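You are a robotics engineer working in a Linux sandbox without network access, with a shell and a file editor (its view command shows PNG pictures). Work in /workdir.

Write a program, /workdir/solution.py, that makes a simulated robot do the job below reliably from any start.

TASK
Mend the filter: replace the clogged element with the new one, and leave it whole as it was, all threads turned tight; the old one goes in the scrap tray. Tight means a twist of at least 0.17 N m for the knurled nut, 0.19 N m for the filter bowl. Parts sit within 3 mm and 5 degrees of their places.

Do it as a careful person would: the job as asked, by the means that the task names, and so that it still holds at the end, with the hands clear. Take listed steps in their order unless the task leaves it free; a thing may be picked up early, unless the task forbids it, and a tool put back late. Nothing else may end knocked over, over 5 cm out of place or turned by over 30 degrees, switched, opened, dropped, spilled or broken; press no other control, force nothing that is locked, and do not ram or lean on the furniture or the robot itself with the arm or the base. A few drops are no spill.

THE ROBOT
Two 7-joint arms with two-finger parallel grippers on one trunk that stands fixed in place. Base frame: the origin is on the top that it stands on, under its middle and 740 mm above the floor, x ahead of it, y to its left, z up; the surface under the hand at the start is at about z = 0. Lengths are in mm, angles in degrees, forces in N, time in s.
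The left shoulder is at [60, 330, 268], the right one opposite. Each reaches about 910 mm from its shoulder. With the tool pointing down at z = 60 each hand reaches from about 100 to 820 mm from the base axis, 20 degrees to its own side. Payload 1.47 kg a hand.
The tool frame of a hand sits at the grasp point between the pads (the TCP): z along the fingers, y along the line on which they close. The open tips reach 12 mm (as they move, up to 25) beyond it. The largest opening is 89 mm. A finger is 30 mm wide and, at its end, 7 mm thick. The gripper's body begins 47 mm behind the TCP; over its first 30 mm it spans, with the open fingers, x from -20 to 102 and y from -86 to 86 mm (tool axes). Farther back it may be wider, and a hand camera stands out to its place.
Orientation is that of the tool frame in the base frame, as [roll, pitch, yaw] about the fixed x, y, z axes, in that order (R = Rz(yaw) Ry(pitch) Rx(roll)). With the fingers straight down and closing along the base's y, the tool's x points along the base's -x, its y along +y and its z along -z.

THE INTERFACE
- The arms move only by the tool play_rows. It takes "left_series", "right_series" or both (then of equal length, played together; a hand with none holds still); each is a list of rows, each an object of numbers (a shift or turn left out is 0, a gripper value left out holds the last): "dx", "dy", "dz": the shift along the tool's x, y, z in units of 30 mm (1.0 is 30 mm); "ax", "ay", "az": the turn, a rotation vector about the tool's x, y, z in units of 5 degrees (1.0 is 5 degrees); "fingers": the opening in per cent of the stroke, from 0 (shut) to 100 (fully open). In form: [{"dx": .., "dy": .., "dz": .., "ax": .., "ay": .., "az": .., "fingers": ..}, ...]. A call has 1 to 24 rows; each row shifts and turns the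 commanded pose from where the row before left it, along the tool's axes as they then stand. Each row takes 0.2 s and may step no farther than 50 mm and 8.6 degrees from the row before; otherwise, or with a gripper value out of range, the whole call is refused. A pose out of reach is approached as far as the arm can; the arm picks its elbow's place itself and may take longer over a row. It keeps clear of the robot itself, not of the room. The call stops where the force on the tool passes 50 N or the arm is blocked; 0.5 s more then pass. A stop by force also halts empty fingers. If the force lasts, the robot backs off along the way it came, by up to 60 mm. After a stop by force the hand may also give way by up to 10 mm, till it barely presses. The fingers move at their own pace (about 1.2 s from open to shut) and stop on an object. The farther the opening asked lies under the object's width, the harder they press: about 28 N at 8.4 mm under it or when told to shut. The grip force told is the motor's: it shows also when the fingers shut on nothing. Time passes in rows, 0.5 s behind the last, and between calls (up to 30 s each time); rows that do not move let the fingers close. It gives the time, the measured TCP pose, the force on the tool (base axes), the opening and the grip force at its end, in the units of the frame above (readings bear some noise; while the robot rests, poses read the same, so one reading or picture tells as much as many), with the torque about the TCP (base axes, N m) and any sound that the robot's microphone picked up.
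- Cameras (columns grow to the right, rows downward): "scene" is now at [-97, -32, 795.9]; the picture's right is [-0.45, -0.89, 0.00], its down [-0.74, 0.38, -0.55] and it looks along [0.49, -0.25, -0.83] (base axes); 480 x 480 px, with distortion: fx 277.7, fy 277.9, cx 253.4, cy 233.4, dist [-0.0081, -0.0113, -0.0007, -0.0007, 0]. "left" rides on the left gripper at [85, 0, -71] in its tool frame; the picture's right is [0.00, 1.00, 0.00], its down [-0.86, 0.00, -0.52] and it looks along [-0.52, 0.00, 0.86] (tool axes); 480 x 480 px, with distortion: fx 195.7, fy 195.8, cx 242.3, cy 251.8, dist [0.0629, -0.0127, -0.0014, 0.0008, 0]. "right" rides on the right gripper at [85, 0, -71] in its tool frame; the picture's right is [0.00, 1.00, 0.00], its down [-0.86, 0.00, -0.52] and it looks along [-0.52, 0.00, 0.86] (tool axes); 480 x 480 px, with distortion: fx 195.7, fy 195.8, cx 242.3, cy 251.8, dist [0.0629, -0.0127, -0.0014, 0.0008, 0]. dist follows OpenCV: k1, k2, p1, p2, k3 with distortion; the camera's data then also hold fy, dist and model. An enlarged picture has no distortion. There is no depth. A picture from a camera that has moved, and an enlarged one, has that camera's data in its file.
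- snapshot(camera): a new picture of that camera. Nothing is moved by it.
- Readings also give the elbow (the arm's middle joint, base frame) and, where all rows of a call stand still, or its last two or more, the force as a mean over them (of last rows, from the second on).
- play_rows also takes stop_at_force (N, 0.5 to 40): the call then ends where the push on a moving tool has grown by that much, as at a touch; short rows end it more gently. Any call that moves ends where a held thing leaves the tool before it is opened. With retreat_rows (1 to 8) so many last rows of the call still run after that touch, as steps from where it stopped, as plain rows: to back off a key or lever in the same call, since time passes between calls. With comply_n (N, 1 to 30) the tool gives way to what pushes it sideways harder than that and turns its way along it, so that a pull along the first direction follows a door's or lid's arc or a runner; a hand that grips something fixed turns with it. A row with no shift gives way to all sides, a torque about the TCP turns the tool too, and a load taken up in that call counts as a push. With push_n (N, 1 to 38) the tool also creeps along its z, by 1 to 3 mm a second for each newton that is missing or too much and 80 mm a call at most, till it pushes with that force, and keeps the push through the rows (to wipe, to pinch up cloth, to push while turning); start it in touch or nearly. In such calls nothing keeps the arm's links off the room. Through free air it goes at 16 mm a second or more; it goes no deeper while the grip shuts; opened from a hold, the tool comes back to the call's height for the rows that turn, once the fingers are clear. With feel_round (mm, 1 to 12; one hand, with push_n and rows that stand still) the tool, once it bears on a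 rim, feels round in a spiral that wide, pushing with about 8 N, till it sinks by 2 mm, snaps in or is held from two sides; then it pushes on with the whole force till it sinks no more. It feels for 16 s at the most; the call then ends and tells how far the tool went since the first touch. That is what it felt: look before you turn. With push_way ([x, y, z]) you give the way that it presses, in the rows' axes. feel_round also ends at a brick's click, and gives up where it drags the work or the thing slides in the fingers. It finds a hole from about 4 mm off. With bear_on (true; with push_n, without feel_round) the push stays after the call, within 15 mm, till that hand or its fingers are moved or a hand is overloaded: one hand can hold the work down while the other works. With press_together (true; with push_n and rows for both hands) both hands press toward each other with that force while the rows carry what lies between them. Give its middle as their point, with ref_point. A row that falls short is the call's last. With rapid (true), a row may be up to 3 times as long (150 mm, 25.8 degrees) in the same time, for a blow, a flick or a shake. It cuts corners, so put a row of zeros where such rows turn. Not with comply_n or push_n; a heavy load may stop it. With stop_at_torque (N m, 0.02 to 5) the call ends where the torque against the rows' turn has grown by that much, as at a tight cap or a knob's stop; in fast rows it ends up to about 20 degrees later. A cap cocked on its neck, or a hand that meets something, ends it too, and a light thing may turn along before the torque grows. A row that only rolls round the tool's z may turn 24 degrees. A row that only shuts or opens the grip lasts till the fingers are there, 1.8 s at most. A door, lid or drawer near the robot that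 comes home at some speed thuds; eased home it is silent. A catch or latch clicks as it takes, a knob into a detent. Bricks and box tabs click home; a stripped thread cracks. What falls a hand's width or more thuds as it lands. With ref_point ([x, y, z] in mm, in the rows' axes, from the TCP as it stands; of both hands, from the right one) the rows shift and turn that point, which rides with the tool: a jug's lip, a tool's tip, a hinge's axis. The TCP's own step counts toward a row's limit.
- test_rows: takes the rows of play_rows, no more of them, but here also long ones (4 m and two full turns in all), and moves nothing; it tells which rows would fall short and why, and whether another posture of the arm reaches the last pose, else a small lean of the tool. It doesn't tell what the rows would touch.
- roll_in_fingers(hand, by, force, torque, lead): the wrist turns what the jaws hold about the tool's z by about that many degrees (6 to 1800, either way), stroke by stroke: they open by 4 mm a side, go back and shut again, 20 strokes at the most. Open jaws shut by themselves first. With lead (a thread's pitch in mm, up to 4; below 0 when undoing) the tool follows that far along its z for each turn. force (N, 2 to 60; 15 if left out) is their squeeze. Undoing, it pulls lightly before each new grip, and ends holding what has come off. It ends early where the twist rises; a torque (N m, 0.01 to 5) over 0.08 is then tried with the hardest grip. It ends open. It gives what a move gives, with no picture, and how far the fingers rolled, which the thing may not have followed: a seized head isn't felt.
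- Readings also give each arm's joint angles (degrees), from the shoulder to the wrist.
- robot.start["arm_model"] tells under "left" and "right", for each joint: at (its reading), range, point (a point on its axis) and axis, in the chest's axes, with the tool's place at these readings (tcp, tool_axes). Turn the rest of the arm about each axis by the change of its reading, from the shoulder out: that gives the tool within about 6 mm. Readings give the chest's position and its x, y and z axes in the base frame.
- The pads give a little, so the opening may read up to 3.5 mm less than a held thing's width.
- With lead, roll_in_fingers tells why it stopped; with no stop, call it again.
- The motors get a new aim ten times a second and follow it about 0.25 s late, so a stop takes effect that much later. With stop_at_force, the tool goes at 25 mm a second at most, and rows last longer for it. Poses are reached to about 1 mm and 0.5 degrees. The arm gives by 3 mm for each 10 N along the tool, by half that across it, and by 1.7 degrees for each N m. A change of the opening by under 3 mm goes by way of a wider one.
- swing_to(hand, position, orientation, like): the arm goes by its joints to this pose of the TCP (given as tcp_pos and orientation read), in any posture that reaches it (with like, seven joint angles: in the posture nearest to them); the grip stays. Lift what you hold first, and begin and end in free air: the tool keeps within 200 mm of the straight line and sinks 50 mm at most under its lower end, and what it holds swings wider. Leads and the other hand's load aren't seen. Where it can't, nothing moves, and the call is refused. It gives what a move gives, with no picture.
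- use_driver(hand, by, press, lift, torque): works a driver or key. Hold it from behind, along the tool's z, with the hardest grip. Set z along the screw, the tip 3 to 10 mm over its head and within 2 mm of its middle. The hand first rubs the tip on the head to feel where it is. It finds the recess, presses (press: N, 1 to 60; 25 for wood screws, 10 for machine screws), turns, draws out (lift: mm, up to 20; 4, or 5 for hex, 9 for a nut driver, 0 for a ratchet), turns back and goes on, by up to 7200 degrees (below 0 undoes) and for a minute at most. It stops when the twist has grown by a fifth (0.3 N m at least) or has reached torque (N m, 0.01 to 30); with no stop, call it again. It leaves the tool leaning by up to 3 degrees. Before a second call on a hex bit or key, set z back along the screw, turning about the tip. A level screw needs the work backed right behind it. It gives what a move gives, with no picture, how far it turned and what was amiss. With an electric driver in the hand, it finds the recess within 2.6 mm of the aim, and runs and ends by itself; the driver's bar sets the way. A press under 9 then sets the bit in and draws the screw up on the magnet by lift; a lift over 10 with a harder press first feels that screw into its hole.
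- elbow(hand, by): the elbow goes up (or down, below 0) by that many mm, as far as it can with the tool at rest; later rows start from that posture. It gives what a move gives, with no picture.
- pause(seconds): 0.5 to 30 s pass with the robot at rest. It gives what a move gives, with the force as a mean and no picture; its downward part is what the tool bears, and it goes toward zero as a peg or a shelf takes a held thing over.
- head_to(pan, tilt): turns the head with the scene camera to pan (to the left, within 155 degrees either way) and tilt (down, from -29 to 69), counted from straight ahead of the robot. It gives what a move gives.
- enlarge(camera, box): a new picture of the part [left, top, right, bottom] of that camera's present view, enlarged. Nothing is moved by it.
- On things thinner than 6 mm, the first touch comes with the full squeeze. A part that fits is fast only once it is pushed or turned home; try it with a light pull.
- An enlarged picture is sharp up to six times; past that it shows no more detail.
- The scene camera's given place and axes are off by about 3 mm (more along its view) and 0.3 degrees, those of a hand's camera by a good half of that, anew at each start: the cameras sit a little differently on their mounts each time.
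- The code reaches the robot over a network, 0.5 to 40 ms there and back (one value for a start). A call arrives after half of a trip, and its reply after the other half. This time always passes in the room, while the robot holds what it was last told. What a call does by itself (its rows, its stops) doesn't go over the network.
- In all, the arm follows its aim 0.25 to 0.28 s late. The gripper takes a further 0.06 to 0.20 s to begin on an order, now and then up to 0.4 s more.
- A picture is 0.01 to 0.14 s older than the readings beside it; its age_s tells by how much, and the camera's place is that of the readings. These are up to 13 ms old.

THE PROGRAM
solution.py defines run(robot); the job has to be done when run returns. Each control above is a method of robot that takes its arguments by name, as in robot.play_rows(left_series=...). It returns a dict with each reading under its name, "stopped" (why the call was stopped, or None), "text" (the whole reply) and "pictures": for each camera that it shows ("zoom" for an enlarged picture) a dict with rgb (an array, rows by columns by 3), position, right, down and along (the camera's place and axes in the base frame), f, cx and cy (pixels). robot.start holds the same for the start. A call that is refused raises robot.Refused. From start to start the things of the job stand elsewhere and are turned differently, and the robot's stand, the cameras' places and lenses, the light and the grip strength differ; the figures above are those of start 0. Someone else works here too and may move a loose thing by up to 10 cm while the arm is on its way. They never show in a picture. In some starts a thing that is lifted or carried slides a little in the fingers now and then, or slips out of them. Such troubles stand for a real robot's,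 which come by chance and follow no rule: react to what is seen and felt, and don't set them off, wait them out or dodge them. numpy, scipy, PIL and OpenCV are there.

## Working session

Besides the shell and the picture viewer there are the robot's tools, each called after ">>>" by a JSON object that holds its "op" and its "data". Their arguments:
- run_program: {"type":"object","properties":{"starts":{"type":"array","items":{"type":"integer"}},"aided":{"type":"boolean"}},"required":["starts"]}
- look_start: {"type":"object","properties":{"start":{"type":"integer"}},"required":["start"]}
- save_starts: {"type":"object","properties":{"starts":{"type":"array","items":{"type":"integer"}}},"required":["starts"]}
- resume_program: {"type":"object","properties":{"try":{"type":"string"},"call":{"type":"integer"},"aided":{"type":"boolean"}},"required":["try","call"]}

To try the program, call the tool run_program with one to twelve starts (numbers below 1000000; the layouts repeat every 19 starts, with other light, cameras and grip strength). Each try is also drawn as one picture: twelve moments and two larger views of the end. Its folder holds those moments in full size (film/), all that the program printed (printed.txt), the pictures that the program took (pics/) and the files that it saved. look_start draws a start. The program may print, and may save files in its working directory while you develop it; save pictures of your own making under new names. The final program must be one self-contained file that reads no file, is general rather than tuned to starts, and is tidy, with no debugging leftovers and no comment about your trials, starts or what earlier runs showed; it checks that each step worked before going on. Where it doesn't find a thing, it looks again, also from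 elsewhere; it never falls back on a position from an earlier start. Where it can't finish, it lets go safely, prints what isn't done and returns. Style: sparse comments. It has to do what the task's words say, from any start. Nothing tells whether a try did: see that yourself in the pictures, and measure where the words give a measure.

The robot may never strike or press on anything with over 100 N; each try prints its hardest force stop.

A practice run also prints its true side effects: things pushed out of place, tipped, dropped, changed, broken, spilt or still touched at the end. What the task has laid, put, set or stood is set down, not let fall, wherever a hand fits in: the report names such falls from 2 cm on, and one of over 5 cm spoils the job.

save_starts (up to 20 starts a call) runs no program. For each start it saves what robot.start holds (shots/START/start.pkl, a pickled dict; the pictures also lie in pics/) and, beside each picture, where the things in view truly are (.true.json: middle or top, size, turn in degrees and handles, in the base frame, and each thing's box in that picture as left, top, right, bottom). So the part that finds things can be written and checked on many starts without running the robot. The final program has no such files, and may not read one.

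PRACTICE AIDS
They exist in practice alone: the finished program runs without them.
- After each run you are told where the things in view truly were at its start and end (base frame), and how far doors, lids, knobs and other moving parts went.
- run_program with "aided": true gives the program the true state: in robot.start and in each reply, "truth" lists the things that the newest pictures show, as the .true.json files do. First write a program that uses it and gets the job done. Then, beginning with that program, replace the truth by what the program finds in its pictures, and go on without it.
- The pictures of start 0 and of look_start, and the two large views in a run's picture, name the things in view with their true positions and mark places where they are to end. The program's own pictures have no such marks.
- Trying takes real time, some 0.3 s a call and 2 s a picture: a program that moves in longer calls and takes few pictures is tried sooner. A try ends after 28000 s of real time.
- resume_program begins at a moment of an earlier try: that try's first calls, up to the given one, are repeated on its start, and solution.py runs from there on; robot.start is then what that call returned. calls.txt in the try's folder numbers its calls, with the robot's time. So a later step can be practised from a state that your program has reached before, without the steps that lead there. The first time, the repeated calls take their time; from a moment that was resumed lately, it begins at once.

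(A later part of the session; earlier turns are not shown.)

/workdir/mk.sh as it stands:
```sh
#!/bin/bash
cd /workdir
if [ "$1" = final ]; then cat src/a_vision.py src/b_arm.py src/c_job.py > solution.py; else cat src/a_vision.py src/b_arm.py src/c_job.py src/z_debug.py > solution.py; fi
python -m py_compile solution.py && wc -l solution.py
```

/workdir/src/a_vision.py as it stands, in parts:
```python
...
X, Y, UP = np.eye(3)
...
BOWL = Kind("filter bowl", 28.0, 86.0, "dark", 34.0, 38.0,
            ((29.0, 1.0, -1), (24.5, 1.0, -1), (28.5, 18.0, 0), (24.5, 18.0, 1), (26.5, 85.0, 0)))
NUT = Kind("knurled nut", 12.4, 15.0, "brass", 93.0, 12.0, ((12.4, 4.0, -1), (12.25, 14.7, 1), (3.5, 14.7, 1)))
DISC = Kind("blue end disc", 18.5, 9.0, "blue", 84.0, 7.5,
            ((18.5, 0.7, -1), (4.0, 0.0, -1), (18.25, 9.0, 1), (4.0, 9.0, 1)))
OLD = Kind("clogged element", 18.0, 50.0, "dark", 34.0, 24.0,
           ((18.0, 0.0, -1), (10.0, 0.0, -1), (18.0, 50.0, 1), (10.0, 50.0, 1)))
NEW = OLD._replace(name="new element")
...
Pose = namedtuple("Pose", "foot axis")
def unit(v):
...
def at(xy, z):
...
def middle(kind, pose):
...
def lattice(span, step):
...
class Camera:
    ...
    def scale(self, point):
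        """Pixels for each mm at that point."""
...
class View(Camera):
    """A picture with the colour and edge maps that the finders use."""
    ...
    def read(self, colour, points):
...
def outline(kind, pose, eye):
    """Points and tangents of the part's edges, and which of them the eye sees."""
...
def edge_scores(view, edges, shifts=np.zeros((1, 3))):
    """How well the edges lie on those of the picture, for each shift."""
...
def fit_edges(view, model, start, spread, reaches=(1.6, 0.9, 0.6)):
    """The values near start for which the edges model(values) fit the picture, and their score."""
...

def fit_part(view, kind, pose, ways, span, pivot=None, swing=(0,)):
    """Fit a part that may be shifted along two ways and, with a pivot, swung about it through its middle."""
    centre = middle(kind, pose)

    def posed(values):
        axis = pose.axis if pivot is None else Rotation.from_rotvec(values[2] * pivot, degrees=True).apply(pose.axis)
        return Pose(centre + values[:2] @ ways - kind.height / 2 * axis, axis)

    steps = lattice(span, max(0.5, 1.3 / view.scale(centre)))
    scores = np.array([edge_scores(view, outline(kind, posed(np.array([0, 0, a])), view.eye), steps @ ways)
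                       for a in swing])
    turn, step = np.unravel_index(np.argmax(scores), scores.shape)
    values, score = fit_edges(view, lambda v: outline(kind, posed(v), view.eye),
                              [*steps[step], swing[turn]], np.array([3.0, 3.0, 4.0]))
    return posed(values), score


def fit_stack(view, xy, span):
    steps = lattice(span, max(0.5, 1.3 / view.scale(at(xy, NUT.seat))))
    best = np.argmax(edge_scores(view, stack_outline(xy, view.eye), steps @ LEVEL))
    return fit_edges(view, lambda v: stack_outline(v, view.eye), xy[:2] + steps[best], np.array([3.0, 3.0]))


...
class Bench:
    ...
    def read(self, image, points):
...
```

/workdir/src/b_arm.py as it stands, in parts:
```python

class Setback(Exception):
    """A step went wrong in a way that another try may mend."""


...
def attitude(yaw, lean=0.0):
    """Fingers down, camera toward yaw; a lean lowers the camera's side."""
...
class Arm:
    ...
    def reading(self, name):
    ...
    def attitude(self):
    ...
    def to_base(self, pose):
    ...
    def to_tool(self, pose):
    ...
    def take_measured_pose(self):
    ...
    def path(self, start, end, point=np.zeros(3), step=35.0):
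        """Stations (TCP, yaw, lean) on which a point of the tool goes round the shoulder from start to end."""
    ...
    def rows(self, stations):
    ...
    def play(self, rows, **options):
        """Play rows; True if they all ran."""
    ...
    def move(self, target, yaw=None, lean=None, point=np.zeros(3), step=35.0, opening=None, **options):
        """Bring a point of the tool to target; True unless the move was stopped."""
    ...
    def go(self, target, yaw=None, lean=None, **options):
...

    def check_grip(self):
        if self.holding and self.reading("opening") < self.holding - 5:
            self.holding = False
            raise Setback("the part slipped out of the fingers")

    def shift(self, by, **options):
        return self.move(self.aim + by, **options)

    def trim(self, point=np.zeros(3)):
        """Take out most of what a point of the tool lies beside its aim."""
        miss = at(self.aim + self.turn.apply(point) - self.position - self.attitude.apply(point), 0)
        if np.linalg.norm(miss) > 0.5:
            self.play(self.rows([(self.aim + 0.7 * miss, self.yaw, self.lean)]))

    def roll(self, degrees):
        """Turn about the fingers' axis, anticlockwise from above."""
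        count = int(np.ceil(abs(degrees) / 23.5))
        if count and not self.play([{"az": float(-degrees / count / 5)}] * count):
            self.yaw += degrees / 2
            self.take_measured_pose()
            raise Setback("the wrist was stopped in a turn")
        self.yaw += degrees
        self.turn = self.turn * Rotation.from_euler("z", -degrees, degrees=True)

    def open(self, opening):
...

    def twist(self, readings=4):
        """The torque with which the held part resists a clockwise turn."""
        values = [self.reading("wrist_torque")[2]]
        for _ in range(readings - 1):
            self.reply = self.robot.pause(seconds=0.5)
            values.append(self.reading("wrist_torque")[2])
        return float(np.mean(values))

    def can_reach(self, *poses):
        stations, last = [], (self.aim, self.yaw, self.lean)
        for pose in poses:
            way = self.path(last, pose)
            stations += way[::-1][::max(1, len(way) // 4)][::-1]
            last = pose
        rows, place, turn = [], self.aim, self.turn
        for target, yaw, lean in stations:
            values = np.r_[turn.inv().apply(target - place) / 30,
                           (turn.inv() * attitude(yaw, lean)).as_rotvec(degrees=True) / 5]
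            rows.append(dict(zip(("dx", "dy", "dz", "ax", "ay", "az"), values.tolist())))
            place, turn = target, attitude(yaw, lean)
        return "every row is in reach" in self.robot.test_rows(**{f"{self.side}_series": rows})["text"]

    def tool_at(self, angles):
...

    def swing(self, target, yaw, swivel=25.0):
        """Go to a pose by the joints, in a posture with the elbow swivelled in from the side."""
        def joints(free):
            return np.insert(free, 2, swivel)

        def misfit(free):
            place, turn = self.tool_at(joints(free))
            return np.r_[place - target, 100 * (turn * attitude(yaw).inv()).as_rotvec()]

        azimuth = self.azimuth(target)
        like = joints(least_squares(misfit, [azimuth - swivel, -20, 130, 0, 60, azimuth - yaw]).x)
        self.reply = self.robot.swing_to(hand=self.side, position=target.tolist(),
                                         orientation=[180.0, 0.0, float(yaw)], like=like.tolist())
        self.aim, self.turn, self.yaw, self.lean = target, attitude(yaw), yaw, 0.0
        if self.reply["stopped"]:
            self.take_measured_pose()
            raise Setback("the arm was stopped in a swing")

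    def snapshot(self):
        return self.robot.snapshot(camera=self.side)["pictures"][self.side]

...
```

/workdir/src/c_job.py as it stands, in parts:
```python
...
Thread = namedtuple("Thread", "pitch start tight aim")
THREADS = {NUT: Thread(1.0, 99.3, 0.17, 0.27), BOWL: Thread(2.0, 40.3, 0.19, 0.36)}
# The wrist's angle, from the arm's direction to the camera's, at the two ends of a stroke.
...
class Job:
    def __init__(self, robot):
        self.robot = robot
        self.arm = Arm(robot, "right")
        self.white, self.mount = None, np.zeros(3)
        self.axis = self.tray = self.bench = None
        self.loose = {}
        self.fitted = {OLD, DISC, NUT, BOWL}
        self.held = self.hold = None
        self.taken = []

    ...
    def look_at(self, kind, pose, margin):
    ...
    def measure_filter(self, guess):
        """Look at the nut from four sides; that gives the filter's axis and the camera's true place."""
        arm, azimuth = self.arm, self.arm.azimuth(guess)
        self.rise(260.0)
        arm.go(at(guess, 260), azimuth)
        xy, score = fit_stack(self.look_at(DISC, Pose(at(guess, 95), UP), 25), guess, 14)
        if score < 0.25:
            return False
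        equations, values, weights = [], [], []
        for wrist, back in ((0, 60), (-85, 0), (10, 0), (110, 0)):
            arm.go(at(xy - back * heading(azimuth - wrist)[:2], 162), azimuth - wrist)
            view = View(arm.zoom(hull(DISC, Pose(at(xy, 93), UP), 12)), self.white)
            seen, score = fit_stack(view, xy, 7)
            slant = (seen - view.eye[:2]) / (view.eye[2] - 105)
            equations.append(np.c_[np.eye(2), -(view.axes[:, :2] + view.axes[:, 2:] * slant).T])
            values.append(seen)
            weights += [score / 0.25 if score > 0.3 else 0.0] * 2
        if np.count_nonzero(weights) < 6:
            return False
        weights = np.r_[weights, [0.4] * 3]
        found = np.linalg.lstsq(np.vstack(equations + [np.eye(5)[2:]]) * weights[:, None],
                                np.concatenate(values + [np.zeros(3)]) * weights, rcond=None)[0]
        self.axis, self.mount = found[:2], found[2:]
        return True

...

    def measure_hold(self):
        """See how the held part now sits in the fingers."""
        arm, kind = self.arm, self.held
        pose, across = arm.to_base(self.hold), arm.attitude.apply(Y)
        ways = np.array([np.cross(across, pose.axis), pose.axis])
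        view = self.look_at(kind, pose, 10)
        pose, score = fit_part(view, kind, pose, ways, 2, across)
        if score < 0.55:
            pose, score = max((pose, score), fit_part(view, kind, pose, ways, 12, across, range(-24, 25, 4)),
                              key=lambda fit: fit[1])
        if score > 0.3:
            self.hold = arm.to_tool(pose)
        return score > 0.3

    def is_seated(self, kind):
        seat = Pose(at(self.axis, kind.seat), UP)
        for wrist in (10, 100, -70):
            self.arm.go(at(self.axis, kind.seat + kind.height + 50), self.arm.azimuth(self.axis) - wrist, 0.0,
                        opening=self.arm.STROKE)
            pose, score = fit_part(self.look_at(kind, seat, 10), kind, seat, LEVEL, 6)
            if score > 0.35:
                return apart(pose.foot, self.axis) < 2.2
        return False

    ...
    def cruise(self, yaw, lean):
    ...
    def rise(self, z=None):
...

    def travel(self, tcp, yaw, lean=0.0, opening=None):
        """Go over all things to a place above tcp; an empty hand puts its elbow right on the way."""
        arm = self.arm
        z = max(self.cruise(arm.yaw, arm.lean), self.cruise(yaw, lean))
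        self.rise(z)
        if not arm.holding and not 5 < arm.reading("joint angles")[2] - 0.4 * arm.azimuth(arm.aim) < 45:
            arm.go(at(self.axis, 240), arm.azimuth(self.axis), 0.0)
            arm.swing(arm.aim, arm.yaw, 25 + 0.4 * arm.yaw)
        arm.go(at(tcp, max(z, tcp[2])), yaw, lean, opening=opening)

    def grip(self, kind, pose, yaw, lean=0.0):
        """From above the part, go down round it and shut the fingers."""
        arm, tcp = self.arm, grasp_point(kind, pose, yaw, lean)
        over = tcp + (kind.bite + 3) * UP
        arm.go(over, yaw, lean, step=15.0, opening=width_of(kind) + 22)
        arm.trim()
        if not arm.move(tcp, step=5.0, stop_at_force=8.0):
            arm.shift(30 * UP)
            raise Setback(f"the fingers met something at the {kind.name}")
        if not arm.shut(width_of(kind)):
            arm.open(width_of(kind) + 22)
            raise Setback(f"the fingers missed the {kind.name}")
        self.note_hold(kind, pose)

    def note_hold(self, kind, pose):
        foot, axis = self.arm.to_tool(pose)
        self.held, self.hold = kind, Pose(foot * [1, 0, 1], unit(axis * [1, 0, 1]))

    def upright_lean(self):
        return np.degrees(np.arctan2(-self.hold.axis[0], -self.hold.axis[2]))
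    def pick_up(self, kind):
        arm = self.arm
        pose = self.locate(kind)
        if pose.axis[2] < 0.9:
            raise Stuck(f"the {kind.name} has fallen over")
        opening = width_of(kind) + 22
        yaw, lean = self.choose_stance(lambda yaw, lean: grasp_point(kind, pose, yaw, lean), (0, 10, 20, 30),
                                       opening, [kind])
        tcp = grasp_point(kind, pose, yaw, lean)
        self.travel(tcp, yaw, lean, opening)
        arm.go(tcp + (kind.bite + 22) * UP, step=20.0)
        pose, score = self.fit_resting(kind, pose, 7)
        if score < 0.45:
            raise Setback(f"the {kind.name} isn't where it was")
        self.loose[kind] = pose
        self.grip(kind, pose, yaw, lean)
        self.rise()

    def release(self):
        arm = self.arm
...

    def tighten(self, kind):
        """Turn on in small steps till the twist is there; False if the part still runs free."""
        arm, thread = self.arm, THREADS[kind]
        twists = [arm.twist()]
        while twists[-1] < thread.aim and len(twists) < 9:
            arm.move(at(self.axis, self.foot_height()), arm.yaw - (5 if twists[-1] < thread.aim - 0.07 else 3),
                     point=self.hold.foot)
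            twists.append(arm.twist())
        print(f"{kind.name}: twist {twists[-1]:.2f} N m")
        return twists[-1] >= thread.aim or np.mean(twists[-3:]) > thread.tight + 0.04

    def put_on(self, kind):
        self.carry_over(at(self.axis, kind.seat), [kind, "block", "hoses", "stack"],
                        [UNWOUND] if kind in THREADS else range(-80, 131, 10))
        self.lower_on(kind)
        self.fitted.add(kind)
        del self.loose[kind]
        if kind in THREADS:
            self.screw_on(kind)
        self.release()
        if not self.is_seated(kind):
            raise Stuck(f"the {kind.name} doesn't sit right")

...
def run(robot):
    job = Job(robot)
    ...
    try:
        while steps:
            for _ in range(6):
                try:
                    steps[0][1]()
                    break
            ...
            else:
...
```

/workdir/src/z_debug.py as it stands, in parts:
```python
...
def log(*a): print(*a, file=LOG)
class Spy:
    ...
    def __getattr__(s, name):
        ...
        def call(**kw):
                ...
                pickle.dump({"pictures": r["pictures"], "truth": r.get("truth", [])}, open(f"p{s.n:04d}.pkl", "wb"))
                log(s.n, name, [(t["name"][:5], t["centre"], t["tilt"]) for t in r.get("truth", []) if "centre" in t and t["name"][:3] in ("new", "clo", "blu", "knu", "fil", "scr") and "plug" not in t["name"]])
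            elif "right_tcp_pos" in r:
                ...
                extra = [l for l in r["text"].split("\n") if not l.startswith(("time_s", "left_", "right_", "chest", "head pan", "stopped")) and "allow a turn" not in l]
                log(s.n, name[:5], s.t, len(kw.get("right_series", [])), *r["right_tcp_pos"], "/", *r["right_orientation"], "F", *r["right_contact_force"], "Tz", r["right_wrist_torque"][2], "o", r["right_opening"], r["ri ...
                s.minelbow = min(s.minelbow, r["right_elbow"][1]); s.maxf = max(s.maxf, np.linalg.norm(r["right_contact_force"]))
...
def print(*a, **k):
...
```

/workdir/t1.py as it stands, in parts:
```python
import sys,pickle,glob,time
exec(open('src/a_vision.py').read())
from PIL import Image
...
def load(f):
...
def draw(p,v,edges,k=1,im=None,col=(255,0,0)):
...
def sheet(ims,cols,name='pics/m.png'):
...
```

```bash
cd /workdir && cat > tq.py <<'E'
import re,sys
for d in sys.argv[2:]:
    out=[]; on=False; print('\n==',d,end='')
    for l in open(f'runs/{d}/log.txt'):
        if l.startswith('>> screw_on'): on=sys.argv[1] in l
        if l.startswith('>> is_seated'): on=False
        m=re.match(r'(\d+) (play_|pause) (\S+) (\d+) (\S+) (\S+) (\S+) / (\S+) (\S+) (\S+) F (\S+) (\S+) (\S+) Tz (\S+) o (\S+) (\S+)',l)
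        if m and on and float(m.group(16))>10:
            if m.group(2)=='play_': out.append(f" |{m.group(10)}{'*' if 'stopped' in l else ''} {m.group(14)}")
            else: out.append(' '+m.group(14))
        elif m and on and not out[-1:]==['\n']: out.append('\n')
    print(''.join(out))
E
python tq.py bowl 014_start0 014_start3; python tq.py nut 014_start3 | tail -8 | cut -c1-330; awk '/>> unscrew/{print} />> unscrew/{n=0} /^[0-9]+ play_/&&$4==9{n++; if(n<4)print}' runs/014_start3/log.txt | cut -c1-120 | head
```

```text
== 014_start0 |-80.6 0.04
 |111.6 -0.01 |-80.7 0.08
 |111.2 0.02 |-80.8 -0.02
 |111.4 0.02 |-80.7 0.02
 |111.4 0.03 |-81.0 0.05
 |111.5 -0.01 |10.1* -0.17 -0.15 -0.16 -0.14 |5.8 0.21 0.2 0.2 0.24 |0.8 0.31 0.25 0.27 0.27 |-4.0 0.35 0.31 0.36 0.33 |-7.0 0.34 0.32 0.3 0.33 |-8.8 0.99 0.99 0.95 0.99


== 014_start3 |-80.1 0.05
 |111.7 0.01 |-80.5 0.05
 |111.4 0.02 |-80.3 0.06
 |111.7 0.04 |-80.2 -0.03
 |111.6 0.01 |-80.2 -0.06
 |111.6 0.0 |8.7* -0.09 -0.14 -0.15 -0.14 |4.7 0.25 0.23 0.22 0.21 |-0.3 0.3 0.29 0.29 0.27 |-4.9 0.31 0.36 0.35 0.32 |-8.2 0.35 0.31 0.35 0.34 |-10.4 0.71 0.73 0.71 0.72

 |111.9 0.05 |111.7* -0.07 -0.06 0.0 0.08 |107.4 0.25 0.06 -0.05 0.06 |102.2 0.19 0.14 0.06 0.04 |97.0 0.1 0.0 -0.05 -0.05 |92.1 0.1 -0.03 -0.02 -0.15 |87.5 0.26 0.18 0.26 0.11 |84.5 0.32 0.11 0.21 0.16 |81.7 0.26 0.17 0.1 0.19 |76.2 0.25 0.23 0.08 0.03
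 |111.4 0.03 |110.9* -0.12 0.06 -0.03 0.03 |106.6 0.27 0.22 0.12 0.12 |101.6 0.16 0.25 0.11 0.18 |96.1 0.17 0.04 0.05 0.05 |91.1 0.12 -0.02 -0.05 0.01 |86.7 0.23 0.23 0.24 0.12 |83.7 0.34 0.22 0.07 0.07 |78.4 0.22 0.17 0.16 0.19 |73.3 0.2 0.13 0.17 0.15
 |111.4 0.04 |110.9* -0.1 -0.08 -0.03 0.03 |106.4 0.24 0.15 0.09 0.11 |101.2 0.2 0.18 0.06 0.01 |96.4 0.13 0.03 0.12 -0.06 |91.0 0.01 -0.1 -0.1 -0.07 |86.5 0.15 0.14 0.18 0.07 |81.5 0.36 0.21 0.13 0.23 |78.7 0.29 0.25 0.18 0.02 |73.6 0.26 0.11 0.17 0.12
 |111.5 -0.03 |110.8* -0.03 -0.01 0.01 0.09 |106.3 0.22 0.2 0.17 0.07 |101.3 0.26 0.15 0.1 0.09 |96.1 0.18 0.11 0.07 0.07 |91.2 0.05 0.01 0.02 -0.01 |86.3 0.21 0.14 0.04 -0.08 |81.7 0.34 0.23 0.2 0.18 |78.4 0.24 0.25 0.1 0.07 |73.2 0.25 0.19 0.2 0.08
 |111.1 0.04 |110.6* -0.07 0.05 0.06 0.06 |106.4 0.29 0.23 0.14 0.11 |101.3 0.22 0.12 0.05 0.08 |96.2 0.18 0.11 0.13 0.07 |91.3 0.13 0.02 -0.01 -0.08 |86.1 0.1 0.03 -0.04 -0.11 |81.6 0.3 0.14 0.15 0.09 |76.0 0.29 0.02 0.09 0.1 |71.5 0.26 0.16 0.11 0.06
 |111.6 0.06 |110.6* 0.01 0.01 -0.04 0.01 |106.4 0.32 0.23 0.2 0.13 |103.4 0.21 0.2 0.23 0.14 |98.2 0.19 0.13 0.09 0.07 |93.2 0.17 0.11 0.12 0.07 |88.0 0.01 -0.05 -0.03 -0.05 |83.5 0.22 0.09 0.14 0.08 |78.7 0.36 0.18 0.16 0.22 |75.4 0.25 0.16 0.21 0.34
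 |111.5 -0.03 |111.0* -0.11 -0.06 -0.03 -0.01 |107.2 0.38 0.3 0.32 0.2

>> unscrew filter bowl
21 play_ 35.2 9 334.7 -205.6 104.0 / 179.7 0.0 -80.6 F 0.4 -0.5 0.6 Tz 0.0 o 78.2 0.1 J3 67.9 el -154.5 | 
23 play_ 39.7 9 334.9 -204.7 105.3 / 180.0 -0.2 111.6 F 0.5 5.6 0.8 Tz 0.01 o 55.2 26.0 J3 37.6 el -281.3 | 
26 play_ 44.7 9 335.8 -205.5 104.6 / -180.0 -0.3 -80.8 F 0.5 -0.1 -1.1 Tz 0.01 o 68.1 0.1 J3 68.1 el -152.7 | 
>> unscrew knurled nut
76 play_ 119.9 9 334.4 -204.0 122.2 / 179.9 -0.2 111.9 F -3.4 7.1 3.7 Tz -0.02 o 23.9 27.6 J3 41.8 el -264.0 | 
79 play_ 124.5 9 335.8 -205.5 120.6 / 179.9 -0.1 -81.1 F 0.7 0.7 0.7 Tz -0.01 o 36.3 0.1 J3 67.7 el -123.7 | 
81 play_ 128.2 9 334.6 -204.1 121.6 / 179.8 -0.1 111.4 F -2.0 5.5 1.4 Tz 0.0 o 24.9 28.1 J3 41.9 el -266.0 | 
```

```bash
cd /workdir && python - <<'E'
s=open('src/a_vision.py').read()
a=s.index('def fit_part('); b=s.index('def fit_stack(')
s=s[:a]+'''def fit_part(view, kind, pose, ways, span, pivot=UP, swing=(0,)):
    """Fit a part that may be shifted along the ways, by span along the first two, and swung about the pivot."""
    centre = middle(kind, pose)

    def posed(values):
        axis = Rotation.from_rotvec(values[0] * pivot, degrees=True).apply(pose.axis)
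        return Pose(centre + values[1:] @ ways - kind.height / 2 * axis, axis)

    steps = lattice(span, max(0.5, 1.3 / view.scale(centre)))
    steps = np.pad(steps, ((0, 0), (0, len(ways) - 2)))
    scores = np.array([edge_scores(view, outline(kind, posed(np.r_[a, 0 * steps[0]]), view.eye), steps @ ways)
                       for a in swing])
    turn, step = np.unravel_index(np.argmax(scores), scores.shape)
    values, score = fit_edges(view, lambda v: outline(kind, posed(v), view.eye),
                              np.r_[swing[turn], steps[step]], np.full(len(ways) + 1, 3.0))
    return posed(values), score


'''+s[b:]
open('src/a_vision.py','w').write(s)
E
cat > t4.py <<'E'
exec(open('t1.py').read())
import re,ast
KS={k.name:k for k in (BOWL,NUT,DISC,OLD,NEW)}
def cases(dirs):
  for d in dirs:
    L=open(d+'/log.txt').read().split('\n')
    for i,l in enumerate(L):
        m=re.match(r'\d+ (?:play_|pause|swing) \S+ \d+ (\S+) (\S+) (\S+) / (\S+) (\S+) (\S+)',l)
        if m: v=list(map(float,m.groups())); p=np.array(v[:3]); R=Rotation.from_euler('xyz',v[3:],degrees=True)
        if 'mount' in l: mount=np.array(list(map(float,l.split('mount')[1].strip(' []').split())))
        if l.startswith('>> grip'): kind=KS[l[8:]]
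        if l.startswith('   hold') and 'mid' not in l: h=np.array(list(map(float,l[9:].split(']')[0].split()))); lean=float(l.split()[-1])
        if l.startswith('>> measure_hold'):
            n=int(L[i+1].split()[0]); pic,T=load(f'{d}/p{n:04d}.pkl')
            ax=np.array([-np.sin(np.radians(lean)),0,-np.cos(np.radians(lean))])
            yield d,n,kind,pic,View(pic,None,mount),Pose(p+R.apply(h),R.apply(ax)),R,T.get(kind.name)
if __name__=='__main__':
  ims=[]
  for d,n,kind,pic,v,pose,R,T in sorted(cases(sorted(glob.glob(sys.argv[1]))),key=lambda c:c[2].name):
    y=R.apply(Y); ray=unit(middle(kind,pose)-v.eye)
    f,sc=fit_part(v,kind,pose,np.array([unit(np.cross(y,ray)),y,ray]),2.5,y)
    ff=R.inv().apply(f.foot-pose.foot)
    print(d[-7:],n,kind.name[:7],'foot-exp',ff,'tilt',round(np.degrees(np.cross(pose.axis,f.axis)@y),1),'mid-true',R.inv().apply(middle(kind,f)-T['centre']).round(1),'exp-true',R.inv().apply(middle(kind,pose)-T['centre']).round(1),round(sc,2))
    if 'start3' in d: ims.append(cv2.resize(draw(pic,v,outline(kind,f,v.eye)),(400,400),interpolation=cv2.INTER_AREA))
  sheet(ims,4)
E
python t4.py 'runs/014_*'
```

```text
Traceback (most recent call last):
  File "/workdir/t4.py", line 19, in <module>
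    for d,n,kind,pic,v,pose,R,T in sorted(cases(sorted(glob.glob(sys.argv[1]))),key=lambda c:c[2].name):
                                   ~~~~~~^^^^^^^^^^^^^^^^^^^^^^^^^^^^^^^^^^^^^^^^^^^^^^^^^^^^^^^^^^^^^^
  File "/workdir/t4.py", line 10, in cases
    if 'mount' in l: mount=np.array(list(map(float,l.split('mount')[1].strip(' []').split())))
                                    ~~~~^^^^^^^^^^^^^^^^^^^^^^^^^^^^^^^^^^^^^^^^^^^^^^^^^^^^^
ValueError: could not convert string to float: 'asked;'
```

```bash
cd /workdir && sed -i "s/if 'mount' in l:/if l.startswith('   axis'):/" t4.py && python t4.py 'runs/014_*'
```

```text
_start0 179 blue en foot-exp [-1.63 -0.22  1.95] tilt -1.6 mid-true [-1.3 -0.5  2.1] exp-true [ 0.2 -0.2  0.2] 0.75
_start0 244 blue en foot-exp [-0.86  0.21  0.79] tilt 0.7 mid-true [-0.8  0.2  1.2] exp-true [ 0.1 -0.   0.4] 0.87
_start1 178 blue en foot-exp [0.25 0.03 0.09] tilt 0.8 mid-true [ 0.8  0.1 -0.1] exp-true [ 0.6  0.1 -0.2] 0.82
_start3 181 blue en foot-exp [-1.49  0.34  1.12] tilt 0.6 mid-true [-1.   0.   1.3] exp-true [ 0.6 -0.3  0.2] 0.92
_start3 201 blue en foot-exp [-0.67  0.65  0.84] tilt 0.6 mid-true [-1.2  0.1  1.1] exp-true [-0.5 -0.5  0.3] 0.89
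_start3 234 blue en foot-exp [-0.35  0.33  0.8 ] tilt 0.7 mid-true [-0.9 -0.   0.8] exp-true [-0.5 -0.4 -0. ] 0.92
_start3 301 blue en foot-exp [0.3  0.76 0.93] tilt 0.9 mid-true [0.1 0.4 0.5] exp-true [-0.1 -0.4 -0.4] 0.9
_start0 197 clogged foot-exp [-1.48 -0.2   1.89] tilt 0.7 mid-true [-1.4 -0.7  2.2] exp-true [ 0.4 -0.5  0.3] 0.73
_start1 196 clogged foot-exp [-0.99 -0.05  1.26] tilt 0.7 mid-true [-1.5 -0.   1.5] exp-true [-0.2  0.   0.2] 0.78
_start3 253 clogged foot-exp [-0.79  0.41  2.24] tilt 0.9 mid-true [-1.5  0.6  2.4] exp-true [-0.3  0.2  0.2] 0.81
_start0 65 filter  foot-exp [0.92 0.13 1.  ] tilt -0.0 mid-true [-0.1  0.3  1.2] exp-true [-1.1  0.2  0.2] 0.73
_start0 510 filter  foot-exp [-0.41  0.51  0.88] tilt 0.3 mid-true [0.2 0.7 0.8] exp-true [ 0.8  0.2 -0.1] 0.67
_start1 65 filter  foot-exp [0.92 0.32 1.19] tilt 0.4 mid-true [0.5 0.5 1.2] exp-true [-0.1  0.2 -0. ] 0.68
_start3 65 filter  foot-exp [-0.31  0.83  0.12] tilt 1.5 mid-true [0.1 0.6 0.8] exp-true [ 1.5 -0.3  0.7] 0.72
_start3 832 filter  foot-exp [-0.72 -0.33  0.87] tilt 0.1 mid-true [-0.6  0.2  0.5] exp-true [ 0.3  0.5 -0.4] 0.66
_start0 159 knurled foot-exp [-0.3  -0.07  1.58] tilt 0.5 mid-true [-0.8 -0.2  1.3] exp-true [-0.4 -0.1 -0.3] 0.92
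_start0 268 knurled foot-exp [-1.4   0.26  1.49] tilt -0.7 mid-true [-1.4  0.2  2. ] exp-true [-0.  -0.   0.5] 0.78
_start1 157 knurled foot-exp [0.71 0.69 1.51] tilt 0.4 mid-true [-0.6  0.8  0.6] exp-true [-1.2  0.1 -0.9] 0.87
_start3 160 knurled foot-exp [-1.06  0.56 -0.07] tilt 0.5 mid-true [-1.2  0.8  0.5] exp-true [-0.1  0.2  0.6] 0.93
_start3 333 knurled foot-exp [-0.79  0.04  1.18] tilt 0.4 mid-true [-2.   0.   0.5] exp-true [-1.2 -0.  -0.7] 0.82
_start0 220 new ele foot-exp [-3.69 -0.04  1.86] tilt 0.4 mid-true [-1.8 -0.7  2.7] exp-true [ 2.1 -0.6  0.8] 0.76
_start3 274 new ele foot-exp [-2.4   0.51  2.22] tilt 1.0 mid-true [-1.3  0.6  2.1] exp-true [ 1.5  0.1 -0.1] 0.76
```

```bash
cd /workdir && python - <<'E'
def sub(s,a,b,new):
    i=s.index(a); j=s.index(b,i); return s[:i]+new+s[j:]
s=open('src/b_arm.py').read()
s=sub(s,'    def swing(','    def snapshot(','''    def swing(self, target, yaw, lean=0.0, first=SHOULDER_TURN):
        """Go to a pose by the joints, with the first joint at that angle."""
        def misfit(others):
            place, turn = self.tool_at([first, *others])
            return np.r_[place - target, 100 * (turn * attitude(yaw, lean).inv()).as_rotvec()]

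        azimuth = self.azimuth(target)
        others = least_squares(misfit, [-20, azimuth - first, 130, 0, 60, azimuth - yaw]).x
        self.reply = self.robot.swing_to(hand=self.side, position=target.tolist(), like=[first, *others.tolist()],
                                         orientation=attitude(yaw, lean).as_euler("xyz", degrees=True).tolist())
        self.aim, self.turn, self.yaw, self.lean = target, attitude(yaw, lean), yaw, lean
        if self.reply["stopped"]:
            self.take_measured_pose()
            self.check_grip()
            raise Setback("the arm was stopped in a swing")

    def tuck_elbow(self):
        """Keep the elbow in from the wall at the side; the tool stays where it is."""
        wanted = min(SHOULDER_TURN, self.azimuth(self.aim) - 15)
        for _ in range(4):
            off = self.reading("joint angles")[0] - wanted
            if -25 < off < 10:
                return
            try:
                self.swing(self.aim, self.yaw, self.lean, wanted + off - np.clip(off, -25, 25))
            except self.robot.Refused:
                return

''')
s=s.replace('''

class Setback(''','''

SHOULDER_TURN = -22.0


class Setback(''',1)
s=sub(s,'    def trim(','    def roll(','''    def trim(self, point=np.zeros(3)):
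        """Take out most of what a point of the tool lies off its aim."""
        miss = self.aim + self.turn.apply(point) - self.position - self.attitude.apply(point)
        if np.linalg.norm(miss) > 0.6:
            self.play(self.rows([(self.aim + 0.6 * miss, self.yaw, self.lean)]))

''')
s=sub(s,'    def check_grip(','    def shift(','''    def check_grip(self):
        if self.holding and (self.reading("opening") < self.holding - 5 or self.reading("finger_force") < 5
                             or "left the tool" in (self.reply["stopped"] or "")):
            self.open(self.holding + 10)
            raise Setback("the part slipped out of the fingers")

''')
s=sub(s,'    def twist(','    def can_reach(','')
open('src/b_arm.py','w').write(s)

s=open('src/c_job.py').read()
s=sub(s,'    def measure_hold(','    def is_seated(','''    def see_hold(self):
        """The held part's pose in the tool frame as the camera sees it, or None."""
        arm, kind = self.arm, self.held
        pose, across = arm.to_base(self.hold), arm.attitude.apply(Y)
        view = self.look_at(kind, pose, 10)
        ray = unit(middle(kind, pose) - view.eye)
        aside = unit(np.cross(across, ray))
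        seen, score = fit_part(view, kind, pose, np.array([aside, across, ray]), 2.5, across)
        if score < 0.6:
            moved = fit_part(view, kind, pose, np.array([aside, ray, across]), 12, across, range(-24, 25, 4))[0]
            moved = fit_part(view, kind, moved, np.array([aside, across, ray]), 2, across)
            if moved[1] > score + 0.05:
                seen, score = moved
        return arm.to_tool(seen) if score > 0.35 else None

    def measure_hold(self, fresh=False):
        """Follow a slide in the fingers. A fresh grip is known, and shows how far the picture's reading is off."""
        seen = self.see_hold()
        if seen is None:
            return False
        seen = Pose(*(np.array(seen) * [1, 0, 1] - self.misreading))
        change = np.array(seen) - self.hold
        if fresh and np.linalg.norm(change[0]) < 4 and np.linalg.norm(change[1]) < 0.05:
            self.misreading = change
        elif np.linalg.norm(change[0]) > 1 or np.linalg.norm(change[1]) > 0.025:
            self.hold = Pose(seen.foot, unit(seen.axis))
        return True

''')
s=s.replace("self.held = self.hold = None","self.held = self.hold = self.misreading = None")
s=s.replace('''        self.held, self.hold = kind, Pose(foot * [1, 0, 1], unit(axis * [1, 0, 1]))
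''','''        self.held, self.hold = kind, Pose(foot * [1, 0, 1], unit(axis * [1, 0, 1]))
        self.misreading = np.zeros((2, 3))
''')
s=s.replace('''        self.grip(kind, pose, yaw, lean)
        self.rise()
''','''        self.grip(kind, pose, yaw, lean)
        self.measure_hold(fresh=True)
        self.rise()
''')
s=sub(s,'    def travel(','    def grip(','''    def travel(self, tcp, yaw, lean=0.0, opening=None):
        """Go over all things to a place above tcp."""
        arm = self.arm
        z = max(self.cruise(arm.yaw, arm.lean), self.cruise(yaw, lean))
        self.rise(z)
        way = arm.path((arm.aim, arm.yaw, arm.lean), (at(tcp, max(z, tcp[2])), yaw, lean))
        legs = 1 + int(max(arm.azimuth(tcp) - arm.azimuth(arm.aim), 0) / 45)
        for leg in np.array_split(np.arange(len(way)), min(legs, len(way))):
            arm.go(*way[leg[-1]], opening=opening)
            arm.tuck_elbow()

''')
s=sub(s,'    def tighten(','    def put_on(','''    def tighten(self, kind):
        """Turn on in small steps till the twist is there; False if the part still runs free."""
        arm, thread = self.arm, THREADS[kind]
        twists = [0.0] * 3
        for _ in range(12):
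            step = 4 if max(twists) < thread.aim - 0.06 else 2
            arm.move(arm.aim + arm.turn.apply(self.hold.foot), arm.yaw - step, point=self.hold.foot)
            twists.append(arm.reading("wrist_torque")[2])
            twist = np.mean(sorted(twists)[-3:])
            if twist >= thread.aim or twists[-1] > 1.7 * thread.aim:
                break
        print(f"{kind.name}: twist {max(twists):.2f} N m")
        return twist > thread.tight + 0.04

''')
s=s.replace("THREADS = {NUT: Thread(1.0, 99.3, 0.17, 0.27), BOWL: Thread(2.0, 40.3, 0.19, 0.36)}","THREADS = {NUT: Thread(1.0, 99.3, 0.17, 0.28), BOWL: Thread(2.0, 40.3, 0.19, 0.28)}")
s=s.replace("for _ in range(6):\n                try:","for _ in range(10):\n                try:")
s=s.replace('''        self.rise(260.0)
        arm.go(at(guess, 260), azimuth)
''','''        self.rise(260.0)
        arm.go(at(guess, 260), azimuth)
        arm.tuck_elbow()
''')
open('src/c_job.py','w').write(s)
s=open('src/z_debug.py').read()
s=s.replace('"J3", r["right_joint angles"][2]','"J1", r["right_joint angles"][0]')
s=s.replace('''[(t["name"][:5], t["centre"], t["tilt"]) for''','''[(t["name"][:5], t["centre"], t["tilt"]) for''')
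open('src/z_debug.py','w').write(s)
E
./mk.sh
```

```text
1159 solution.py
```

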